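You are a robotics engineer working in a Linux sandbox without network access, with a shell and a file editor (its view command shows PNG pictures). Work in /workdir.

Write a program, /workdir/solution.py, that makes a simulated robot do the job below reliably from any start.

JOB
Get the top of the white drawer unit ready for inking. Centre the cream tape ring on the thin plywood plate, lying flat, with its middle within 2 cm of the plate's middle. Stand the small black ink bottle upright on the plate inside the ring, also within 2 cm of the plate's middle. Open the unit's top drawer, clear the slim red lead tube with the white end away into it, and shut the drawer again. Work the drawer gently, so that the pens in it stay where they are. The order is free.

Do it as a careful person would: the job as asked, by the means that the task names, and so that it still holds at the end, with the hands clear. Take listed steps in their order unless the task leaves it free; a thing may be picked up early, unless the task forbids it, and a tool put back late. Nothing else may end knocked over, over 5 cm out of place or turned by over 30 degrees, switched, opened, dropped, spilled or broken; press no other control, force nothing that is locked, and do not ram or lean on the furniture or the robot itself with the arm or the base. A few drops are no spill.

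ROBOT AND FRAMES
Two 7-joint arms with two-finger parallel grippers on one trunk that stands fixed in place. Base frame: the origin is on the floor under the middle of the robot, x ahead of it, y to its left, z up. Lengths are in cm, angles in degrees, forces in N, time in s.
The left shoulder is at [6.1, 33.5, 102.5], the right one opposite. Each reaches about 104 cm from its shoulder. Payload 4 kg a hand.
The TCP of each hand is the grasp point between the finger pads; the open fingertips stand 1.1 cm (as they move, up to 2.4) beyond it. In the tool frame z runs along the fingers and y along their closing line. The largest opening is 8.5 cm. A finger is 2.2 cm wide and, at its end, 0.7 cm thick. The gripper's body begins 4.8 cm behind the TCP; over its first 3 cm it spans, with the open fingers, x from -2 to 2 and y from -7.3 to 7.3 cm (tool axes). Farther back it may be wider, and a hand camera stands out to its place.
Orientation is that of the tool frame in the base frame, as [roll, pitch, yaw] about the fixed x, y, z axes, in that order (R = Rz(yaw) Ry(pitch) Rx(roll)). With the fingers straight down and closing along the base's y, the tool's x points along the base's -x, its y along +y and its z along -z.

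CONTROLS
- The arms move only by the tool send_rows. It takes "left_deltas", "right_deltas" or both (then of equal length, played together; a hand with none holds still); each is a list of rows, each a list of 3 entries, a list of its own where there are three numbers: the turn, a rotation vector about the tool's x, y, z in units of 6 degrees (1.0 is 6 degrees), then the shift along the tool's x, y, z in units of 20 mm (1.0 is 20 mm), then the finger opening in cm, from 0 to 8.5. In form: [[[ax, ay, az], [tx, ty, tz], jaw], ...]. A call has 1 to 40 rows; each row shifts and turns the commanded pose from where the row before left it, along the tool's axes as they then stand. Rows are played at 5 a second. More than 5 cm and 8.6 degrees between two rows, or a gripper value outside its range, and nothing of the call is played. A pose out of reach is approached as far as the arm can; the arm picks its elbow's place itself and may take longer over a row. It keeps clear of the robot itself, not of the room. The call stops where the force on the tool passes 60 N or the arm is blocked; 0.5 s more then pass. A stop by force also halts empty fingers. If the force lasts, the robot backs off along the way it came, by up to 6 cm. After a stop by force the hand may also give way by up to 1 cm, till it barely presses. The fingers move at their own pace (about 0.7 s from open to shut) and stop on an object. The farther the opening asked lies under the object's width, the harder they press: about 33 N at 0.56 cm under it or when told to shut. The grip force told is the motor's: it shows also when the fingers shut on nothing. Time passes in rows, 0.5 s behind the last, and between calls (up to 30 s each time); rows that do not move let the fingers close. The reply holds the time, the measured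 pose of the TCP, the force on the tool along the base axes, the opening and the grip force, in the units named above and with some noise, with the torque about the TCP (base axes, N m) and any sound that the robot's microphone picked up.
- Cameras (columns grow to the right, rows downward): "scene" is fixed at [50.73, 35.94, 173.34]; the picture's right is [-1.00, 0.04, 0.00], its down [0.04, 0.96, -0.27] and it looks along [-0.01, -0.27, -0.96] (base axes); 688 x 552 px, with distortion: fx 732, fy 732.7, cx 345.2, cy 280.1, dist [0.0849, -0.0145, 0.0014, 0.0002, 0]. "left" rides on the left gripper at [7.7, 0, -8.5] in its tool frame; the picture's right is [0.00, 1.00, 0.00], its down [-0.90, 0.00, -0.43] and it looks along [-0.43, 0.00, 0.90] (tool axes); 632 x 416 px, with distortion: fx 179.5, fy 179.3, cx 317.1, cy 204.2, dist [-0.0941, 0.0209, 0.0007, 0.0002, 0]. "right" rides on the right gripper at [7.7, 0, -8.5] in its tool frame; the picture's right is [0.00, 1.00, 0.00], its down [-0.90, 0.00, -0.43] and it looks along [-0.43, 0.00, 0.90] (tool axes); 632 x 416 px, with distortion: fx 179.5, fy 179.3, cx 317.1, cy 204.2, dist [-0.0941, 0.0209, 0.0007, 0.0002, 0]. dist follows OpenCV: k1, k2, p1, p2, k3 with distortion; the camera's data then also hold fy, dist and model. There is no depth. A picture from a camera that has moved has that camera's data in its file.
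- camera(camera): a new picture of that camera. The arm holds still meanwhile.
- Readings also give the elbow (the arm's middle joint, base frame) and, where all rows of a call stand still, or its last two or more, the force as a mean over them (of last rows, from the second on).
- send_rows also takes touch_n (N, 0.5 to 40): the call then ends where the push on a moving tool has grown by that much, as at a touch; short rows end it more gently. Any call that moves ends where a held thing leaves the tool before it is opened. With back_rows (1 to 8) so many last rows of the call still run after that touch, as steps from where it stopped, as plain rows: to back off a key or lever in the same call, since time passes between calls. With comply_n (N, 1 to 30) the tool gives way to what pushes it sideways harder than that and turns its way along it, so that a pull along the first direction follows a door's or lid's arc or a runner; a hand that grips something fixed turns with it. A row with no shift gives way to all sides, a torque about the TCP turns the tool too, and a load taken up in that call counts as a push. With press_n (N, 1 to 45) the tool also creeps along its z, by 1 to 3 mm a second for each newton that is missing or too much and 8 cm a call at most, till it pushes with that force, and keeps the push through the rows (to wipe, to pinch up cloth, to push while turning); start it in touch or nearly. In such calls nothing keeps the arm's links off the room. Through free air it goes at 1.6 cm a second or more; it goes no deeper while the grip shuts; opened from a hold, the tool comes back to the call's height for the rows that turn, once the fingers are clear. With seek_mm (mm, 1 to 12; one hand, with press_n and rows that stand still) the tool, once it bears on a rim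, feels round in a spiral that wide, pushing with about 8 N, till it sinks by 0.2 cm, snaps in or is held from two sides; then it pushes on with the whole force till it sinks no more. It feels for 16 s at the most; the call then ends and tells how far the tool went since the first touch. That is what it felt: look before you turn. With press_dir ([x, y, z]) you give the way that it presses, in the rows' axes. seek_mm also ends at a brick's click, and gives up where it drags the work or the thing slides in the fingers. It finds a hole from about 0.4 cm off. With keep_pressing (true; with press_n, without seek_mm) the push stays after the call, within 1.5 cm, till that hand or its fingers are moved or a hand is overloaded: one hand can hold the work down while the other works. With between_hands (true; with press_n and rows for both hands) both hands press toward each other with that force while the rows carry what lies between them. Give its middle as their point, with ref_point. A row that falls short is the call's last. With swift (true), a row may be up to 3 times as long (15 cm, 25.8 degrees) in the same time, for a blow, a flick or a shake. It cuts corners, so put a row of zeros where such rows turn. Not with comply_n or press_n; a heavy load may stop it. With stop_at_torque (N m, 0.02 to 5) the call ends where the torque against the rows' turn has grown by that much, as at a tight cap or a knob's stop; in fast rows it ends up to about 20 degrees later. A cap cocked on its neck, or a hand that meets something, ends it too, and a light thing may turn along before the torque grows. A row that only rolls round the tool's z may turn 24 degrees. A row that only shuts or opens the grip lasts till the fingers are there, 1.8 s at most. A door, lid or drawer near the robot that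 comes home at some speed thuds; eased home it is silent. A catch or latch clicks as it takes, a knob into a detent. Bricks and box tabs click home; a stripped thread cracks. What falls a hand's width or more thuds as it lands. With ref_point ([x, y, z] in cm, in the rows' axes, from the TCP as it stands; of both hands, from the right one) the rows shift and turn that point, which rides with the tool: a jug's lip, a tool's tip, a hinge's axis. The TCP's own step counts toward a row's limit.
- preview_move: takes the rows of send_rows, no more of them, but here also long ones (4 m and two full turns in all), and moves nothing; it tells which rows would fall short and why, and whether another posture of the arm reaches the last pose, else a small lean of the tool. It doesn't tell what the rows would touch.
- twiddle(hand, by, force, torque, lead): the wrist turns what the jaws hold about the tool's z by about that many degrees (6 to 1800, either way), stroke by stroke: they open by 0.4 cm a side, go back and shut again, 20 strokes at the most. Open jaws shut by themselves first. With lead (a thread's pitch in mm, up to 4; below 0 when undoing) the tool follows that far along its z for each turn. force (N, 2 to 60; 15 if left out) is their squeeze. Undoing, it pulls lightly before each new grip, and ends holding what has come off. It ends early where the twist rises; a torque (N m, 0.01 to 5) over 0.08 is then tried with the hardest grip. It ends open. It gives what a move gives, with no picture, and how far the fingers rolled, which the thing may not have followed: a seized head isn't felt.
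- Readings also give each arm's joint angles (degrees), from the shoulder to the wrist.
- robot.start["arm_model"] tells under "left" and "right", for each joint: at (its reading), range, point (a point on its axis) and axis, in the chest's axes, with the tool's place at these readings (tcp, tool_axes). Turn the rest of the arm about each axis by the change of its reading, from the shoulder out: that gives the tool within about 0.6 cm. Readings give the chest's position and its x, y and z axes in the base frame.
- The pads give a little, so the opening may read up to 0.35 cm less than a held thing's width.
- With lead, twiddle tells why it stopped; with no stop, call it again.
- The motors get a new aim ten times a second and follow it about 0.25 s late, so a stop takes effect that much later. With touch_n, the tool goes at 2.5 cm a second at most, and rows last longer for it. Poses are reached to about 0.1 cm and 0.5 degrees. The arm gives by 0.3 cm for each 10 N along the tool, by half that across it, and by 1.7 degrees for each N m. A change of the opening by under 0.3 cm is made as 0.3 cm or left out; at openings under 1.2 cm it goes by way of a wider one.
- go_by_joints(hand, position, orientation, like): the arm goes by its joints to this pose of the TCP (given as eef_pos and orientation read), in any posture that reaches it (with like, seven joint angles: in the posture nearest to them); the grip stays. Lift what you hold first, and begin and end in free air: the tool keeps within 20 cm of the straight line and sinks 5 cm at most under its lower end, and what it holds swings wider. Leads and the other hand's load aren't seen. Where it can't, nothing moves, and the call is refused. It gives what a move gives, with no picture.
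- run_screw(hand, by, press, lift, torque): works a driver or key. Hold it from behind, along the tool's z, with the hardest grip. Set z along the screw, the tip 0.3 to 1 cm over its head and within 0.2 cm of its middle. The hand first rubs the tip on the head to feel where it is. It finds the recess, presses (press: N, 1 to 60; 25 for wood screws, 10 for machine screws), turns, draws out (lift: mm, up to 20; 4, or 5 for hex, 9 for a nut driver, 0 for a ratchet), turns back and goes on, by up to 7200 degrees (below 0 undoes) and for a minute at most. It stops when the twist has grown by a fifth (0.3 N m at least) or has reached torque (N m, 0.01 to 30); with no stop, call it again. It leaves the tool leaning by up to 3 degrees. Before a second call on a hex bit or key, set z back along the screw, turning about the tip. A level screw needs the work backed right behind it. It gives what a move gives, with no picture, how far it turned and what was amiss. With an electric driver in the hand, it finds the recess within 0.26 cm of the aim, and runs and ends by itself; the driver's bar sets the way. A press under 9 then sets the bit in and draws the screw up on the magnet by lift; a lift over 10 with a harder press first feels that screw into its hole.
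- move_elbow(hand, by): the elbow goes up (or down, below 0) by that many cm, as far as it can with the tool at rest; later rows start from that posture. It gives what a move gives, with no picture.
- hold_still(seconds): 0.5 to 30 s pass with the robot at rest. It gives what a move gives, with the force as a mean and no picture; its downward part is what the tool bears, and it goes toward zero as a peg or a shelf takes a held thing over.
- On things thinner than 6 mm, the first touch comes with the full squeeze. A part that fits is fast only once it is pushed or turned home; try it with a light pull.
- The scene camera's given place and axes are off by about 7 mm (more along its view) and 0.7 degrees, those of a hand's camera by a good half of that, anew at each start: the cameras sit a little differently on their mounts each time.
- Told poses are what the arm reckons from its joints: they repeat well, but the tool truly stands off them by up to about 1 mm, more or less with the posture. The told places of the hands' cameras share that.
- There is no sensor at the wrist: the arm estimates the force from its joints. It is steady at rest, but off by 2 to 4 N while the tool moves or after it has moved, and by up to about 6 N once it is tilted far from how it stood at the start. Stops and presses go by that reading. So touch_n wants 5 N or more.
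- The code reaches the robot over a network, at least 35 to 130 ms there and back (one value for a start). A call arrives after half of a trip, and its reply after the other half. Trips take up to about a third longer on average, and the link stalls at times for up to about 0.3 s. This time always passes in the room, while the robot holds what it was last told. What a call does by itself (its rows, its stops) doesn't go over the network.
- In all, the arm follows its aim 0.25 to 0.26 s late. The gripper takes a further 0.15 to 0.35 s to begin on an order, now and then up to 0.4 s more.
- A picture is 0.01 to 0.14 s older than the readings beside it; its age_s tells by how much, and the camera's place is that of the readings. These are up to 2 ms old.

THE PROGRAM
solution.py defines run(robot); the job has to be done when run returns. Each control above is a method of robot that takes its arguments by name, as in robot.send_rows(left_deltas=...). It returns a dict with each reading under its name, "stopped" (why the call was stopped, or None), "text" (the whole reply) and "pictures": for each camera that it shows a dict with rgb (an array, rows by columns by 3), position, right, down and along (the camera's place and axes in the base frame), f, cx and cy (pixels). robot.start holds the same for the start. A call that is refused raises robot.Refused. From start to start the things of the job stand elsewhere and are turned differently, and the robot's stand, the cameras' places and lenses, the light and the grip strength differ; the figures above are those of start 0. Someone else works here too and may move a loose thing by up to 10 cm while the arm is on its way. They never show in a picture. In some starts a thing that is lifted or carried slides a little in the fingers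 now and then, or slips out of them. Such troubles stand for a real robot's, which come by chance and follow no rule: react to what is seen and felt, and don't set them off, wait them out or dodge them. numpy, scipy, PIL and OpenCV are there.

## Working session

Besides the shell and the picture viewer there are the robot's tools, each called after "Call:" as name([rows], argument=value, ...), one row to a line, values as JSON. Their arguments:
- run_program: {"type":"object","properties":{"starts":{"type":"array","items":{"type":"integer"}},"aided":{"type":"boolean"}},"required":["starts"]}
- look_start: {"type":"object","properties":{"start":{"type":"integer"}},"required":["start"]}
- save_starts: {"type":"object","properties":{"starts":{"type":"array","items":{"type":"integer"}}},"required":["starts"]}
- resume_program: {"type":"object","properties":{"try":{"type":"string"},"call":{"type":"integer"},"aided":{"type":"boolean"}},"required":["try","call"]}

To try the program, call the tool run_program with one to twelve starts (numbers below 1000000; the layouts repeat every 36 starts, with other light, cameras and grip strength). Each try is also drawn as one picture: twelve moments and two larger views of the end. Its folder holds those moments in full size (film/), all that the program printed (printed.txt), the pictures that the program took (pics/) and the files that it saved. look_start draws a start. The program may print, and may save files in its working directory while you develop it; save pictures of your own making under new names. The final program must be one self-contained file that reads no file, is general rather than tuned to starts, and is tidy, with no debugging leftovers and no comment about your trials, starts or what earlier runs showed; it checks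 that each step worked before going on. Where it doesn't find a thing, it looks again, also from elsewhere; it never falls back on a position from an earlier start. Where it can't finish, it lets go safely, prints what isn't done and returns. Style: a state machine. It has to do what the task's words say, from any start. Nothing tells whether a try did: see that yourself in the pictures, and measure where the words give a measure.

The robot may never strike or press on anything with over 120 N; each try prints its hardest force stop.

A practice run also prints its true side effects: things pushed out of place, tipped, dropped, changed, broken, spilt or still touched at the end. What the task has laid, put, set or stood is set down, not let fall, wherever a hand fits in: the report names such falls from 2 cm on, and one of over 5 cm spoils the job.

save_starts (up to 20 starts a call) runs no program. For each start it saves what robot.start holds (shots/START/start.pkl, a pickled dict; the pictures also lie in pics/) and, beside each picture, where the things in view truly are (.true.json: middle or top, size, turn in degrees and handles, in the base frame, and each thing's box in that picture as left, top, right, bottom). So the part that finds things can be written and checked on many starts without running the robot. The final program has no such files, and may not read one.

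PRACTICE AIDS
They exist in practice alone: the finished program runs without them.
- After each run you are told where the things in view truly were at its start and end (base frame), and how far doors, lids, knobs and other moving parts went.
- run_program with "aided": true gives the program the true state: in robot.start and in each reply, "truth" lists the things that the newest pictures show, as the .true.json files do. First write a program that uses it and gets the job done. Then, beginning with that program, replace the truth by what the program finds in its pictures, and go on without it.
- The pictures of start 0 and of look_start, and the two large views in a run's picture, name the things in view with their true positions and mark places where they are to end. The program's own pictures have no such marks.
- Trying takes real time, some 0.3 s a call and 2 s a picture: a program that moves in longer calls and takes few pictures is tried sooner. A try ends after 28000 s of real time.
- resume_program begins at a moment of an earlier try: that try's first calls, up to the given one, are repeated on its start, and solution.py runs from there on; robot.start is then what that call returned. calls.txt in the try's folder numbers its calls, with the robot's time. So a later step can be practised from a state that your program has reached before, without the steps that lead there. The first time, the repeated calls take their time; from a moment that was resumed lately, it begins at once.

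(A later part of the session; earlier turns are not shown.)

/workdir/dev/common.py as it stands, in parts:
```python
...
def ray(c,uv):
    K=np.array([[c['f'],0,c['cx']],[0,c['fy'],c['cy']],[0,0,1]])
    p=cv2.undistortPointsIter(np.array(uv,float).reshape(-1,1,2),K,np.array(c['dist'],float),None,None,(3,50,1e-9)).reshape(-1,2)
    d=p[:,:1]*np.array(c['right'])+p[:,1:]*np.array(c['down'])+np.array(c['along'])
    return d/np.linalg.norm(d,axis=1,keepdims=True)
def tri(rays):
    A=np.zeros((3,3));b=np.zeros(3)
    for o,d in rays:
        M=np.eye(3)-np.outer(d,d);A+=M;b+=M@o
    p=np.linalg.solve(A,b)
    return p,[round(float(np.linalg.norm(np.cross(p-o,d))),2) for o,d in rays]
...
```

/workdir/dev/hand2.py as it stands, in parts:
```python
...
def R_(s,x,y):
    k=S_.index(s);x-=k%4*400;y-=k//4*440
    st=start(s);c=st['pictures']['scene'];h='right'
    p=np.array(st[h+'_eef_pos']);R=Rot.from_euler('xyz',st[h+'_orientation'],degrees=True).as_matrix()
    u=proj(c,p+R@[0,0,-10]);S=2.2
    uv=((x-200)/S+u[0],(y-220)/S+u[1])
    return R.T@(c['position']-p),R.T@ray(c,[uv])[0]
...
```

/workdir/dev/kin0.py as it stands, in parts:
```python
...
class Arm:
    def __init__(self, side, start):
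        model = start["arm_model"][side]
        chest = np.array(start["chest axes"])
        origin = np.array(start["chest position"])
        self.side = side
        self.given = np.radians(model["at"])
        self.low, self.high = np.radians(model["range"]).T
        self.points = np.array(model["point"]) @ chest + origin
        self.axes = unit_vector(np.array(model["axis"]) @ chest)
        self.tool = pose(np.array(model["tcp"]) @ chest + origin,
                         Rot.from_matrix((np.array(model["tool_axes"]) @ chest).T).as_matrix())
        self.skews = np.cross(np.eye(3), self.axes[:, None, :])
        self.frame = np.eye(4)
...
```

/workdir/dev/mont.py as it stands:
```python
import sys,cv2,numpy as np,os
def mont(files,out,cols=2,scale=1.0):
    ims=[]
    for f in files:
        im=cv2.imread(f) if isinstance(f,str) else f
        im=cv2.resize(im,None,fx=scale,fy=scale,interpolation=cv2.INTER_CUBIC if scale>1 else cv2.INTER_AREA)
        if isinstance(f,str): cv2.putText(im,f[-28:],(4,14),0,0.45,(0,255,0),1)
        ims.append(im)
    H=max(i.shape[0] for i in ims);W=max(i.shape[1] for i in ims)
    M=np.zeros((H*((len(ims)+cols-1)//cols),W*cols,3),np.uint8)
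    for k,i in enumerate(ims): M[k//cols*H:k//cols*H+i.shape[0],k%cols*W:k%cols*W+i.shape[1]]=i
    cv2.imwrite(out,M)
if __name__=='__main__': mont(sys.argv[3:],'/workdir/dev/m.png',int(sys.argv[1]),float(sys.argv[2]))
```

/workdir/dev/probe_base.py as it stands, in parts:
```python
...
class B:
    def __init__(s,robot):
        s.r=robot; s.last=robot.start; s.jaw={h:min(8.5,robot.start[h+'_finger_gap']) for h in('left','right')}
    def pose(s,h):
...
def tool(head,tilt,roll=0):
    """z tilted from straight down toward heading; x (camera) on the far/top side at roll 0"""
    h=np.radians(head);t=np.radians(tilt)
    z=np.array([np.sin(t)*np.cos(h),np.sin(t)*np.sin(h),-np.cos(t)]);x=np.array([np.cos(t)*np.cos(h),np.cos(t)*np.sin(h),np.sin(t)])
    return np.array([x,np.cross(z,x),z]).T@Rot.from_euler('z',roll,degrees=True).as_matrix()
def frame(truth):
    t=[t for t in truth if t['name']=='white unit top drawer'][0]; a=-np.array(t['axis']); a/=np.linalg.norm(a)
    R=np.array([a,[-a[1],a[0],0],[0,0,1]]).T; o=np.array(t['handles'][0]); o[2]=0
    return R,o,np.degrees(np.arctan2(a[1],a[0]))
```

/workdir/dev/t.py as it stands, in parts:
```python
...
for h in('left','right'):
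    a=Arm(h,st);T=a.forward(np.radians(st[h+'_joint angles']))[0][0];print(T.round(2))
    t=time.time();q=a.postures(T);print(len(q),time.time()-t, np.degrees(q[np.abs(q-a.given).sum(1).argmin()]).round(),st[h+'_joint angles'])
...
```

View /workdir/dev/m.png

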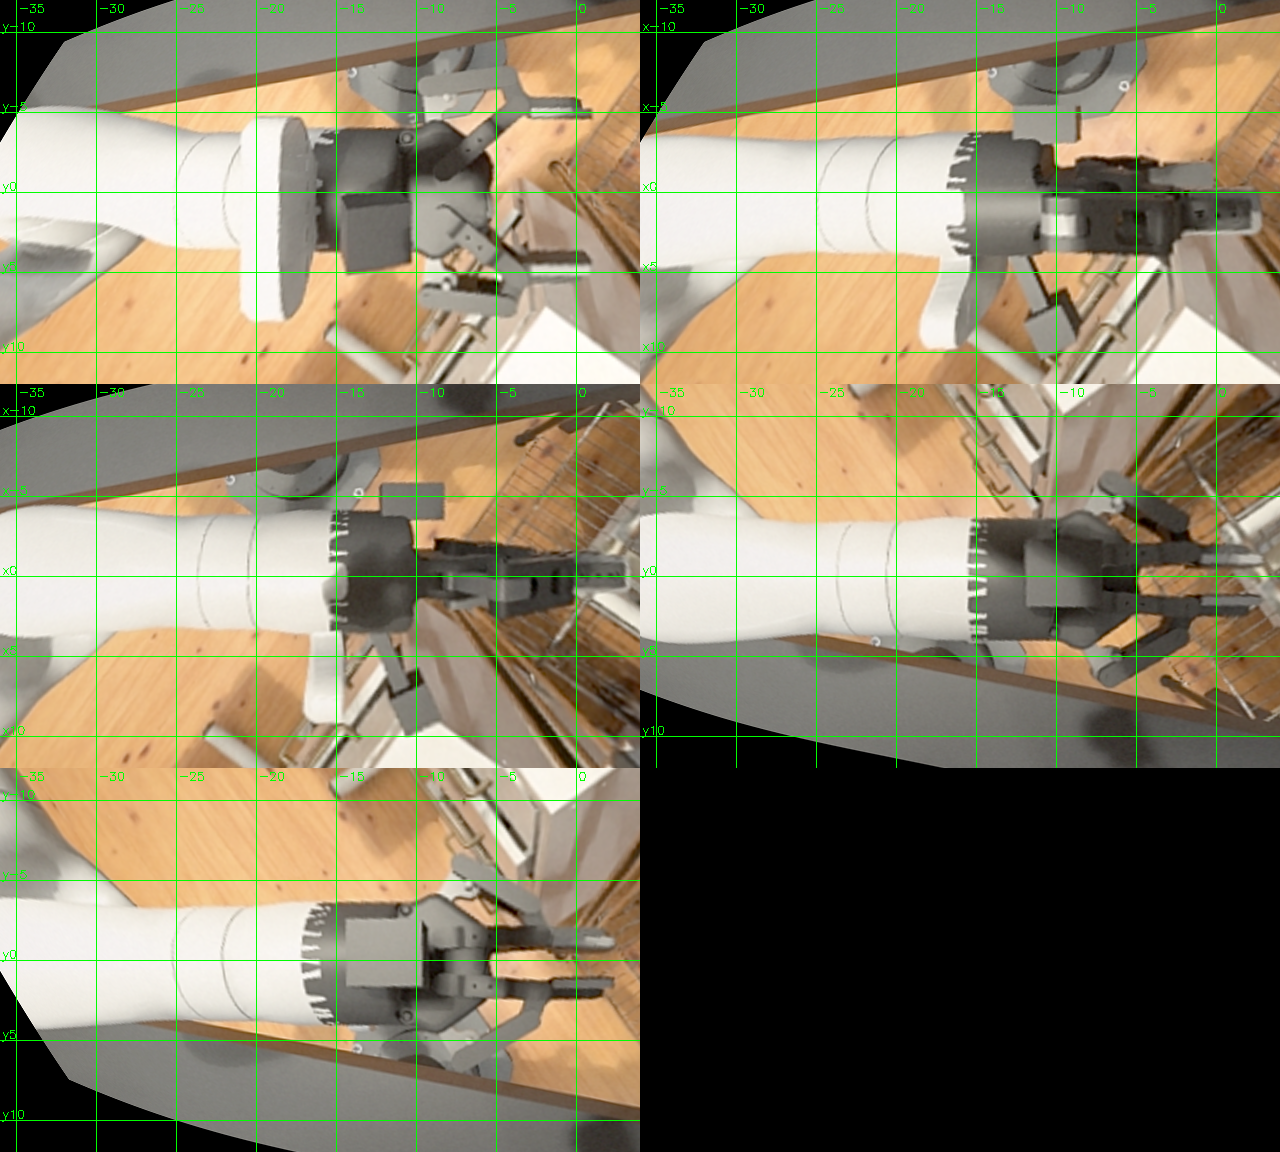

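```bash
mkdir -p /workdir/dev/src; cd /workdir/dev/src; cat > a_head.py <<'E'
"""Get the top of the white drawer unit ready for inking.

A state machine (class Job) centres the tape ring on the plate, stands the ink bottle in
the ring and puts the red lead tube away in the top drawer. It finds the unit and the
things in its pictures, plans every stroke for whichever arm does it best, looks again
just before it grips and checks each step before the next.

Lengths are in cm and angles in degrees; joint angles are in radians. Places are in the
unit's frame: the origin is on the floor under the middle of the top's front edge, x runs
to the back, y to the left and z up.
"""
import itertools
from collections import Counter, namedtuple
from enum import Enum, auto

import cv2
import numpy as np
from scipy.optimize import least_squares
from scipy.spatial.transform import Rotation

# ---------------------------------------------------------------------------- dimensions

TOP_Z, TOP_DEPTH, TOP_HALF_WIDTH = 70.0, 60.0, 18.0
BAR_X, BAR_Z, BAR_WIDTH, BAR_HALF_LENGTH = -2.8, 61.7, 0.9, 7.6     # handle of the shut drawer
FRONT_THICKNESS, FRONT_TOP_Z, FRONT_HALF_WIDTH = 1.8, 68.3, 16.0
FLOOR_Z, FLOOR_HALF_WIDTH, WALL_TOP_Z = 58.8, 14.2, 66.5            # inside the drawer
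PLATE_LENGTH, PLATE_WIDTH, PLATE_HEIGHT = 16.0, 11.0, 0.4
RING_RADIUS, RING_BORE, RING_HEIGHT = 3.8, 2.6, 1.9
BOTTLE_RADIUS, BOTTLE_HEIGHT = 1.6, 7.0
TUBE_LENGTH, TUBE_WIDTH, TUBE_HEIGHT = 13.0, 1.6, 0.9
FULL_GAP, PAD_HALF_WIDTH = 8.5, 1.1

DRAWER_TRAVEL = 22.0        # room for the tube and the hand that holds it
HOVER = 9.0                 # the hand looks from this far behind its grip
SIDES = ("left", "right")


class Setback(Exception):
    """A step did not work; the state machine recovers and looks again."""


# ------------------------------------------------------------------------------ geometry

def pose(position=(0, 0, 0), **turns):
    """A 4 x 4 pose at the position, turned about its own axes in the order given."""
    T = np.eye(4)
    T[:3, 3] = position
    for axis, angle in turns.items():
        T[:3, :3] = T[:3, :3] @ Rotation.from_euler(axis, angle, degrees=True).as_matrix()
    return T


def tool_pose(position, heading, tilt):
    """Fingers tilted from straight down toward the heading, the camera on the far side."""
    return pose(position, z=heading, y=-tilt, x=180)


def raised(T, height):
    return pose((0, 0, height)) @ T


def backed(T, distance):
    return T @ pose((0, 0, -distance))


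def apply(T, points):
    """Points (m x 3) carried by one pose or by each of a stack of poses."""
    return np.asarray(points) @ np.swapaxes(T[..., :3, :3], -1, -2) + T[..., None, :3, 3]


def offset(a, b):
    """The shift and the rotation vector (in a's axes) from pose a to pose b."""
    return b[:3, 3] - a[:3, 3], Rotation.from_matrix(a[:3, :3].T @ b[:3, :3]).as_rotvec(degrees=True)


def between(a, b, shares):
    """Poses on the straight way from a to b."""
    shift, turn = offset(a, b)
    poses = np.tile(a, (len(shares), 1, 1))
    poses[:, :3, 3] += np.outer(shares, shift)
    poses[:, :3, :3] = a[:3, :3] @ Rotation.from_rotvec(np.outer(shares, turn), degrees=True).as_matrix()
    return poses


def norm(v):
    return np.linalg.norm(v, axis=-1)


def direction(heading):
    return np.stack([np.cos(np.radians(heading)), np.sin(np.radians(heading))], axis=-1)


def bearing(v):
    return np.degrees(np.arctan2(v[1], v[0]))


def grid(*axes):
    """All combinations of the axes' values, one in each row."""
    return np.stack(np.meshgrid(*axes, indexing="ij"), axis=-1).reshape(-1, len(axes))


def solid(xy, yaw, half_sizes, heights, rounding=0.0):
    """An upright prism: a rectangle, grown by the rounding, between two heights."""
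    return [*xy[:2], *direction(yaw), *half_sizes, rounding, *heights]


def box(xs, ys, heights, rounding=0.0, frame=np.eye(4)):
    middle = apply(frame, [[np.mean(xs), np.mean(ys), 0]])[0]
    return solid(middle, bearing(frame[:, 0]), (np.ptp(xs) / 2, np.ptp(ys) / 2), heights, rounding)


def clearance(centres, radii, solids):
    """The least gap between the solids and the spheres (last axis of centres: x, y, z)."""
    x, y, cos, sin, half_x, half_y, rounding, low, high = np.array(solids).T
    dx, dy, z = centres[..., :1] - x, centres[..., 1:2] - y, centres[..., 2:]
    u, v = np.abs(dx * cos + dy * sin) - half_x, np.abs(dy * cos - dx * sin) - half_y
    flat = np.hypot(np.maximum(u, 0), np.maximum(v, 0)) + np.minimum(np.maximum(u, v), 0) - rounding
    upright = np.maximum(low - z, z - high)
    gaps = np.hypot(np.maximum(flat, 0), np.maximum(upright, 0)) + np.minimum(np.maximum(flat, upright), 0)
    return (gaps.min(axis=-1) - radii).min(axis=-1)


def furniture(base):
    """The unit, the furniture beside it and the robot's stand; base is the robot's frame."""
    return [
        box((0, TOP_DEPTH), (-TOP_HALF_WIDTH, TOP_HALF_WIDTH), (0, TOP_Z)),
        box((-3.5, 0), (-16.5, 16.5), (0, 57.3)),                   # lower drawers, if ajar
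        box((-7, 0), (-8.5, 8.5), (0, 52)),                         # their handles
        box((5.1, 65), (25.5, 70), (0, 135), rounding=1.7),         # wire rack with its posts
        box((5, 65), (45, 70), (0, 170)),                           # boxes on the rack
        box((-25, 65), (72, 150), (0, 84)),                         # desk beyond the rack
        box((-21, 70), (-150, -27), (0, 72)),                       # drawing board
        box((-10, 70), (-150, -26), (0, 81)),                       # things on the board
        box((-1, 60), (-30, -19.3), (0, 81)),                       # drafting arm
        box((-16, 16), (-51, 51), (0, 75), frame=base),             # the robot's table
        box((-9, -9), (0, 0), (0, 200), rounding=5, frame=base),    # its mast
        box((-100, -30), (-150, 150), (0, 200), frame=base),        # unseen space behind it
        box((-200, 200), (-200, 200), (166, 200)),                  # and overhead
    ]


def drawer_solids(travel):
    """The top drawer, pulled out that far."""
    xs = (-travel, 0.0)
    return [
        box((-travel, FRONT_THICKNESS - travel), (-FRONT_HALF_WIDTH, FRONT_HALF_WIDTH), (57, FRONT_TOP_Z)),
        box(xs, (-FRONT_HALF_WIDTH, FRONT_HALF_WIDTH), (57, FLOOR_Z)),
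        box(xs, (FLOOR_HALF_WIDTH, FRONT_HALF_WIDTH), (57, WALL_TOP_Z)),
        box(xs, (-FRONT_HALF_WIDTH, -FLOOR_HALF_WIDTH), (57, WALL_TOP_Z)),
    ]


E
cat > b_arm.py <<'E'
# ------------------------------------------------------------------------- the robot's body

def fingertip(gap):
    """How far the fingertips stand beyond the TCP; they swing forward as they shut."""
    return min(2.4, np.sqrt(5.715 ** 2 - (gap / 2 - 0.55) ** 2) - 3.25)


def hand_spheres(gap):
    """Spheres (x, y, z, radius) in the tool's frame that enclose the gripper and its camera."""
    pad, tip, share = gap / 2, fingertip(gap), gap / FULL_GAP
    knee = np.array([0.6, pad + 2.3, tip - 5.2, 1.3])
    knuckle = np.array([0.6, 5.5 + 0.7 * share, -6.3 - 2.4 * share, 1.5])
    finger = np.array([
        [PAD_HALF_WIDTH, pad, tip, 0], [PAD_HALF_WIDTH, pad + 0.7, tip, 0],
        [0.75, pad + 0.4, tip - 1.1, 0.5], [0.6, pad + 0.7, tip - 2.5, 0.8],
        [0.5, pad + 1.1, tip - 3.8, 1.1], knee, (knee + knuckle) / 2, knuckle,
        [1.1, pad / 2 + 1.3, -5.4, 1.3]])
    body = np.array([
        [0, 1.9, -7.6, 2.8], [-5, 1, -9.3, 1.3], [-5, 1, -11.4, 1.3], [6.2, 2.8, -16, 3.6]])
    axis = [[0, 0, -11.5, 4.4], [0, 0, -14.5, 4.6], [0, 0, -18.5, 5.0], [8.3, 0, -9.9, 3.1]]
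    return np.vstack([finger * [x, y, 1, 1] for x in (1, -1) for y in (1, -1)]
                     + [body, body * [1, -1, 1, 1], axis])


class Arm:
    """Kinematics of one arm, for stacks of postures (n x 7)."""

    # Spheres along the links: from joint, to joint, share of the way, radius with a margin.
    LINKS = np.array([
        [1, 3, 0.25, 7.3], [1, 3, 0.45, 6.5], [1, 3, 0.65, 6.8], [1, 3, 0.83, 7.8], [3, 5, 0, 8.6],
        [3, 5, 0.22, 7.6], [3, 5, 0.42, 6.3], [3, 5, 0.6, 5.8], [3, 5, 0.8, 6.6], [5, 6, 0, 7.3],
        [5, 6, 0.45, 6.0]])
    FIRST_LOWER = 7         # from this sphere on, a link can meet the arm's own column

    def __init__(self, side, start):
        model, chest = start["arm_model"][side], np.array(start["chest axes"])
        origin = np.array(start["chest position"])
        self.side = side
        self.base = np.eye(4)
        self.given = np.radians(model["at"])
        self.low, self.high = np.radians(model["range"]).T
        self.points = model["point"] @ chest + origin
        self.axes = model["axis"] @ chest
        self.axes /= norm(self.axes)[:, None]
        self.skews = np.cross(np.eye(3), self.axes[:, None, :])
        self.tool = pose(model["tcp"] @ chest + origin)
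        self.tool[:3, :3] = Rotation.from_matrix((model["tool_axes"] @ chest).T).as_matrix()
        self.straight, points, axes = (part[0] for part in self.forward(np.zeros(7)))
        self.signs = np.sign(axes.sum(axis=1))
        self.upper, self.fore, self.hand = np.diff([*points[1::2, 2], self.straight[2, 3]])

    @property
    def shoulder(self):
        return apply(self.base, self.points[1:2])[0]

    def column(self):
        return solid(self.shoulder, 0, (0, 0), (0, self.shoulder[2] + 6), rounding=6.5)

    def forward(self, q):
        """The tool's pose and each joint's point and axis."""
        angles = (np.atleast_2d(q) - self.given)[..., None, None]
        T = np.zeros(angles.shape[:2] + (4, 4))
        R = T[..., :3, :3]
        R[:] = np.eye(3) + np.sin(angles) * self.skews + (1 - np.cos(angles)) * (self.skews @ self.skews)
        T[..., :3, 3] = self.points - (R @ self.points[..., None])[..., 0]
        T[..., 3, 3] = 1
        for i in range(7):
            T[:, i] = (T[:, i - 1] if i else self.base) @ T[:, i]
        points = (R @ self.points[..., None])[..., 0] + T[..., :3, 3]
        return T[:, 6] @ self.tool, points, (R @ self.axes[..., None])[..., 0]

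    def step(self, q, target, rounds=2):
        """Least joint motion to a nearby pose, as the robot's own controller makes it."""
        for _ in range(rounds):
            T, points, axes = self.forward(q)
            J = np.concatenate([np.cross(axes, T[:, None, :3, 3] - points) / 100, axes], axis=2)
            error = np.hstack([(target[:3, 3] - T[:, :3, 3]) / 100,
                               np.cross(T[:, :3, :3], target[:3, :3], axis=-2).sum(axis=2) / 2])
            q = q + (J @ np.linalg.solve(np.swapaxes(J, 1, 2) @ J + 1e-5 * np.eye(6), error[..., None]))[..., 0]
        return q

    def reaches(self, target):
        span = norm(target[:3, 3] - self.hand * target[:3, 2] - self.shoulder)
        return 26 < span < self.upper + self.fore - 0.3

    def postures(self, target):
        """Postures for a pose within reach, the elbow swung to many places."""
        line = target[:3, 3] - self.hand * target[:3, 2] - self.shoulder
        span = norm(line)
        line = line / span
        aside = np.cross([0, 0, 1], line) / norm(line[:2])
        out = direction(np.arange(-108, 109, 12)) @ [np.cross(line, aside), aside]
        lean = np.arccos((self.upper ** 2 + span ** 2 - self.fore ** 2) / (2 * self.upper * span))
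        bend = np.arccos((span ** 2 - self.upper ** 2 - self.fore ** 2) / (2 * self.upper * self.fore))
        along, hinge = np.cos(lean) * line + np.sin(lean) * out, np.cross(out, line)
        upper = Rotation.from_matrix(np.stack([np.cross(hinge, along), hinge, along], axis=2))
        fore = upper * Rotation.from_euler("y", bend)
        hand = Rotation.from_matrix(target[:3, :3] @ self.straight[:3, :3].T)
        shoulder, wrist = (self.both_branches(turn) for turn in (
            Rotation.from_matrix(self.base[:3, :3]).inv() * upper, fore.inv() * hand))
        q = np.vstack([np.c_[s, np.full(len(s), bend), w] for s in shoulder for w in wrist]) * self.signs
        return self.step((q + np.pi) % (2 * np.pi) - np.pi, target, rounds=4)

    @staticmethod
    def both_branches(turn):
        """The two sets of roll, bend and roll angles that make the turn."""
        M = turn.as_matrix()
        angles = np.c_[np.arctan2(M[:, 1, 2], M[:, 0, 2]), np.arccos(np.clip(M[:, 2, 2], -1, 1)),
                       np.arctan2(M[:, 2, 1], -M[:, 2, 0])]
        return angles, angles * [1, -1, 1] + [np.pi, 0, np.pi]

    def joint_room(self, q):
        """Degrees left to the nearest joint stop."""
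        return np.degrees(np.minimum(q - self.low, self.high - q).min(axis=-1))

    def link_spheres(self, points):
        first, last = self.LINKS[:, :2].astype(int).T
        share = self.LINKS[:, 2:3]
        return (1 - share) * points[:, first] + share * points[:, last], self.LINKS[:, 3]

    def spheres(self, q, gap):
        """Centres and radii of the spheres that enclose links and hand."""
        T, points, _ = self.forward(q)
        hand, (centres, radii) = hand_spheres(gap), self.link_spheres(points)
        return np.hstack([centres, apply(T, hand[:, :3])]), np.r_[radii, hand[:, 3]]

    def gap_to(self, solids, centres, radii):
        """The least gap of the arm's spheres to the solids and to its own column."""
        lower = slice(self.FIRST_LOWER, None)
        return np.minimum(clearance(centres, radii, solids),
                          clearance(centres[:, lower], radii[lower], [self.column()]))


# ------------------------------------------------------------------------------ planning

# A straight stretch of a stroke: where it ends, the finger gap on the way, what is to be
# kept clear of, and spheres (tool frame) for the thing that is carried.
Leg = namedtuple("Leg", "pose gap solids load", defaults=[np.zeros((0, 4))])
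Plan = namedtuple("Plan", "cost arm choice postures")


def leg_poses(start, leg):
    shift, turn = offset(start, leg.pose)
    count = int(max(norm(shift) / 2.0, norm(turn) / 8.0)) + 1
    return between(start, leg.pose, np.arange(1, count + 1) / count)


def hand_fits(legs, give=0.0):
    """Whether the hand and its load stay clear all along the legs."""
    for before, leg in zip(legs[:1] + legs, legs):
        spheres = np.vstack([hand_spheres(leg.gap), leg.load])
        centres = apply(leg_poses(before.pose, leg), spheres[:, :3])
        if clearance(centres, spheres[:, 3], leg.solids).min() < -give:
            return False
    return True


def follow(arm, q, legs, give=0.0):
    """Follow the legs from each posture. Gives the best one's cost and its way, or None.

    q is a pair: the postures and a cost for each. give relaxes the margins.
    """
    q, cost = q
    way, strain = q[None], np.zeros(len(q))
    for before, leg in zip(legs[:1] + legs, legs):
        for target in leg_poses(before.pose, leg):
            q = arm.step(way[-1], target)
            T, points, _ = arm.forward(q)
            gap, room = arm.gap_to(leg.solids, *arm.link_spheres(points)), arm.joint_room(q)
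            stride = np.abs(q - way[-1]).max(axis=1)
            strain = np.maximum(strain, np.maximum(1 - gap / 4, 0) + np.maximum(1 - room / 20, 0))
            keep = ((gap > -give) & (room > 7 - 4 * give) & (stride < 0.45 + give)
                    & (np.abs(T - target).max(axis=(1, 2)) < 0.1))
            if not keep.any():
                return None
            way, strain = np.concatenate([way, q[None]])[:, keep], strain[keep]
            cost = (cost + 0.25 * stride)[keep]
    cost = cost + 2 * strain
    return cost.min(), way[:, cost.argmin()]


def best_plan(arms, postures, penalties, choices, make_legs):
    """The cheapest way to do one of the choices, which are pairs of cost and parameters."""
    best = None
    options = [(cost + penalties[side], side, choice) for cost, choice in choices for side in arms]
    for cost, side, choice in sorted(options, key=lambda option: option[0]):
        if best and cost + 1.0 > best.cost:
            break
        arm = arms[side]
        legs = make_legs(arm, *choice)
        if not all(arm.reaches(leg.pose) for leg in legs) or not hand_fits(legs):
            continue
        q = arm.postures(legs[0].pose)
        travel = np.abs(q - postures[side]) * [1, 1, 1, 1, 1, 1, 0.5]
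        costs = cost + 0.5 * travel.max(axis=1) + 0.15 * travel.sum(axis=1)
        hopeful = costs < (best.cost if best else np.inf)
        result = follow(arm, (q[hopeful], costs[hopeful]), legs) if hopeful.any() else None
        if result and (best is None or result[0] < best.cost):
            best = Plan(result[0], arm, choice, result[1])
    return best


def joint_line(a, b, stride=0.035):
    return np.linspace(a, b, int(np.abs(b - a).max() / stride) + 2)


def find_route(arm, start, goal, gap_at, rng):
    """Postures from start to goal with clear joint-space lines between them, or None.

    gap_at(q) gives the clearance. Near an end that is itself tight, less is accepted.
    """
    ends, end_gaps = np.array([start, goal]), gap_at(np.array([start, goal]))

    def clear_share(a, b):
        q = joint_line(a, b)
        needed = (end_gaps - 0.3 + 4 * norm(q[:, None] - ends)).min(axis=1).clip(max=1.5)
        blocked = np.flatnonzero(gap_at(q) < needed)
        return (max(blocked[0] - 2, 0) / (len(q) - 1)) if len(blocked) else 1.0

    def grow(tree, target):
        way = min(tree, key=lambda way: norm(way[-1] - target))
        share = clear_share(way[-1], target)
        if share > 0:
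            tree.append(way + [way[-1] + share * (target - way[-1])])
        return share

    route = [start, goal] if clear_share(start, goal) == 1 else None
    trees = [[start]], [[goal]]
    for attempt in range(0 if route else 1500):
        spread = 0.4 + attempt / 600
        one, other = trees[attempt % 2], trees[1 - attempt % 2]
        target = rng.uniform(np.maximum(ends.min(axis=0) - spread, arm.low + 0.1),
                             np.minimum(ends.max(axis=0) + spread, arm.high - 0.1))
        if grow(one, target) > 0 and grow(other, one[-1][-1]) == 1:
            route = trees[0][-1] + trees[1][-1][-2::-1]
            break
    if route is None:
        return None
    for _ in range(120 if len(route) > 2 else 0):
        i, j = np.sort(rng.choice(len(route) - 1, 2, replace=False))
        a, b = (route[k] + rng.random() * (route[k + 1] - route[k]) for k in (i, j))
        if clear_share(a, b) == 1:
            route = route[:i + 1] + [a, b] + route[j + 1:]
    kept = [start]
    while len(route) > 1:
        skip = next(k for k in range(len(route) - 1, 0, -1) if k == 1 or clear_share(route[0], route[k]) == 1)
        route = route[skip:]
        kept.append(route[0])
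    return kept


class Body:
    """The robot's controls in the unit's frame."""

    def __init__(self, robot):
        self.robot = robot
        self.reading = robot.start
        self.arms = {side: Arm(side, robot.start) for side in SIDES}
        self.asked = {side: min(FULL_GAP, robot.start[side + "_finger_gap"]) for side in SIDES}
        self.base = np.eye(4)
        self.rng = np.random.default_rng(0)

    def set_base(self, base):
        self.base = base
        for arm in self.arms.values():
            arm.base = base

    def tcp(self, side):
        roll, pitch, yaw = self.reading[side + "_orientation"]
        return self.base @ pose(self.reading[side + "_eef_pos"], z=yaw, y=pitch, x=roll)

    def joints(self, side):
        return np.radians(self.reading[side + "_joint angles"])

    def gap(self, side):
        return float(np.clip(self.reading[side + "_finger_gap"], 0, FULL_GAP))

    def spheres(self, side):
        centres, radii = self.arms[side].spheres(self.joints(side), self.gap(side))
        return centres[0], radii

    def send(self, side, rows, **options):
        """Play the rows; gives the reason if they were stopped."""
        for first in range(0, len(rows), 40):
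            try:
                self.reading = self.robot.send_rows(**{side + "_deltas": rows[first:first + 40]}, **options)
            except self.robot.Refused as refusal:
                raise Setback(f"a move was refused: {refusal}") from None
            if self.reading["stopped"]:
                return self.reading["stopped"]
        return None

    def move(self, side, target, pace=2.5, ease=True, **options):
        """Go straight to the pose, by about pace cm in a row at the fastest."""
        start = self.tcp(side)
        shift, turn = offset(start, target)
        count = int(max(norm(shift) / pace, norm(turn) / min(8, 5 * pace)) * (1.5 if ease else 1)) + 1
        shares = np.linspace(0, 1, count + 1)
        poses = between(start, target, shares ** 2 * (3 - 2 * shares) if ease else shares)
        rows = []
        for a, b in zip(poses, poses[1:]):
            shift, turn = offset(a, b)
            rows.append([(turn / 6).tolist(), (shift @ a[:3, :3] / 2).tolist(), self.asked[side]])
        return self.send(side, rows, **options)

    def grip(self, side, gap):
        self.asked[side] = float(np.clip(gap, 0, FULL_GAP))
        self.send(side, [[[0, 0, 0], [0, 0, 0], self.asked[side]]] * 2)

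    def hop(self, side, goal):
        """Go along a joint-space line, in parts where the tool would swing out too far."""
        arm, start = self.arms[side], self.joints(side)
        poses = arm.forward(np.linspace(start, goal, 9))[0]
        track = poses[:, :3, 3]
        if (norm(track - np.linspace(track[0], track[-1], 9)).max() > 12
                or track[:, 2].min() < min(track[0, 2], track[-1, 2]) - 3):
            self.hop(side, (start + goal) / 2)
            self.hop(side, goal)
            return
        T = np.linalg.inv(self.base) @ poses[-1]
        yaw, pitch, roll = np.degrees([np.arctan2(T[1, 0], T[0, 0]), np.arcsin(np.clip(-T[2, 0], -1, 1)),
                                       np.arctan2(T[2, 1], T[2, 2])]).tolist()
        try:
            self.reading = self.robot.go_by_joints(hand=side, position=T[:3, 3].tolist(),
                                                   orientation=[roll, pitch, yaw], like=np.degrees(goal).tolist())
        except self.robot.Refused as refusal:
            raise Setback(f"a move was refused: {refusal}") from None
        if self.reading["stopped"] or np.abs(self.joints(side) - goal).max() > 0.25:
            raise Setback(f"the {side} arm did not arrive: {self.reading['stopped']}")

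    def route(self, side, goal, solids, mind_other_arm):
        arm = self.arms[side]
        other_centres, other_radii = self.spheres(other(side))

        def gap_at(q):
            centres, radii = arm.spheres(q, self.gap(side))
            gaps = arm.gap_to(solids, centres, radii)
            if mind_other_arm:
                gaps = np.minimum(gaps, sphere_gap(centres, radii, other_centres, other_radii) - 2)
            return gaps

        return find_route(arm, self.joints(side), goal, gap_at, self.rng)

    def travel(self, side, postures, solids):
        """Bring the arm to the first of the postures, with the other arm clear of them all."""
        route = self.route(side, postures[0], solids, mind_other_arm=False)
        if route is None:
            raise Setback(f"no clear way for the {side} arm")
        swept = np.vstack([joint_line(a, b, 0.15) for a, b in zip(route, route[1:])] + [postures[::2]])
        centres, radii = self.arms[side].spheres(swept, FULL_GAP)
        if sphere_gap(centres, radii, *self.spheres(other(side))).min() < 3:
            self.park(other(side), solids, centres.reshape(-1, 3), np.tile(radii, len(centres)))
        for goal in route[1:]:
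            self.hop(side, goal)

    def park(self, side, solids, busy_centres, busy_radii):
        """Fold the arm up somewhere clear of the busy space."""
        arm, now = self.arms[side], self.joints(side)
        q = np.array([[swing, lean, 0, bend, 0, min(180 - lean - bend, 100), np.degrees(now[6])]
                      for swing in range(-150, 151, 15) for lean in (0, -20) for bend in (125, 100, 75)])
        q = np.radians(q) * np.r_[arm.signs[:6], 1]
        centres, radii = arm.spheres(q, FULL_GAP)
        apart = np.array([sphere_gap(each, radii, busy_centres, busy_radii) for each in centres])
        cost = np.abs(q - now).max(axis=1) + 0.15 * np.maximum(15 - apart, 0)
        fit = np.flatnonzero((arm.gap_to(solids, centres, radii) > 2) & (apart > 4))
        for index in fit[np.argsort(cost[fit])][:3]:
            route = self.route(side, q[index], solids, mind_other_arm=True)
            if route:
                for goal in route[1:]:
                    self.hop(side, goal)
                return
        raise Setback(f"the {side} arm cannot get out of the way")


def other(side):
    return SIDES[1 - SIDES.index(side)]


def sphere_gap(centres, radii, other_centres, other_radii):
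    """The least gap between each set of spheres in a stack and another set."""
    return (norm(centres[..., None, :] - other_centres) - radii[:, None] - other_radii).min(axis=(-1, -2))


E
cd ..; python3 - <<'E'
import sys; sys.path.insert(0,'/workdir/dev')
from common import *
from mont import mont
ims=[start(s)['pictures'][c]['rgb'][...,::-1] for s,c in((22,'left'),(1,'left'),(27,'scene'),(6,'scene'))]
ims=[(255*(i/255.)**0.7).astype(np.uint8) for i in ims]
mont(ims,'/workdir/dev/m.png',2,0.9)
def R_(s,uv):
    c=start(s)['pictures']['scene'];return c['position'],ray(c,[uv])[0]
print('mast',tri([R_(3,((1637-1548)/.75,35/.75)),R_(25,((553-516)/.75,80/.75)),R_(26,((1070-1032)/.75,45/.75))]))
E
```

```text
mast (array([ 4.93073623, -1.31788116, 85.48626413]), [1.06, 0.65, 0.54])
```

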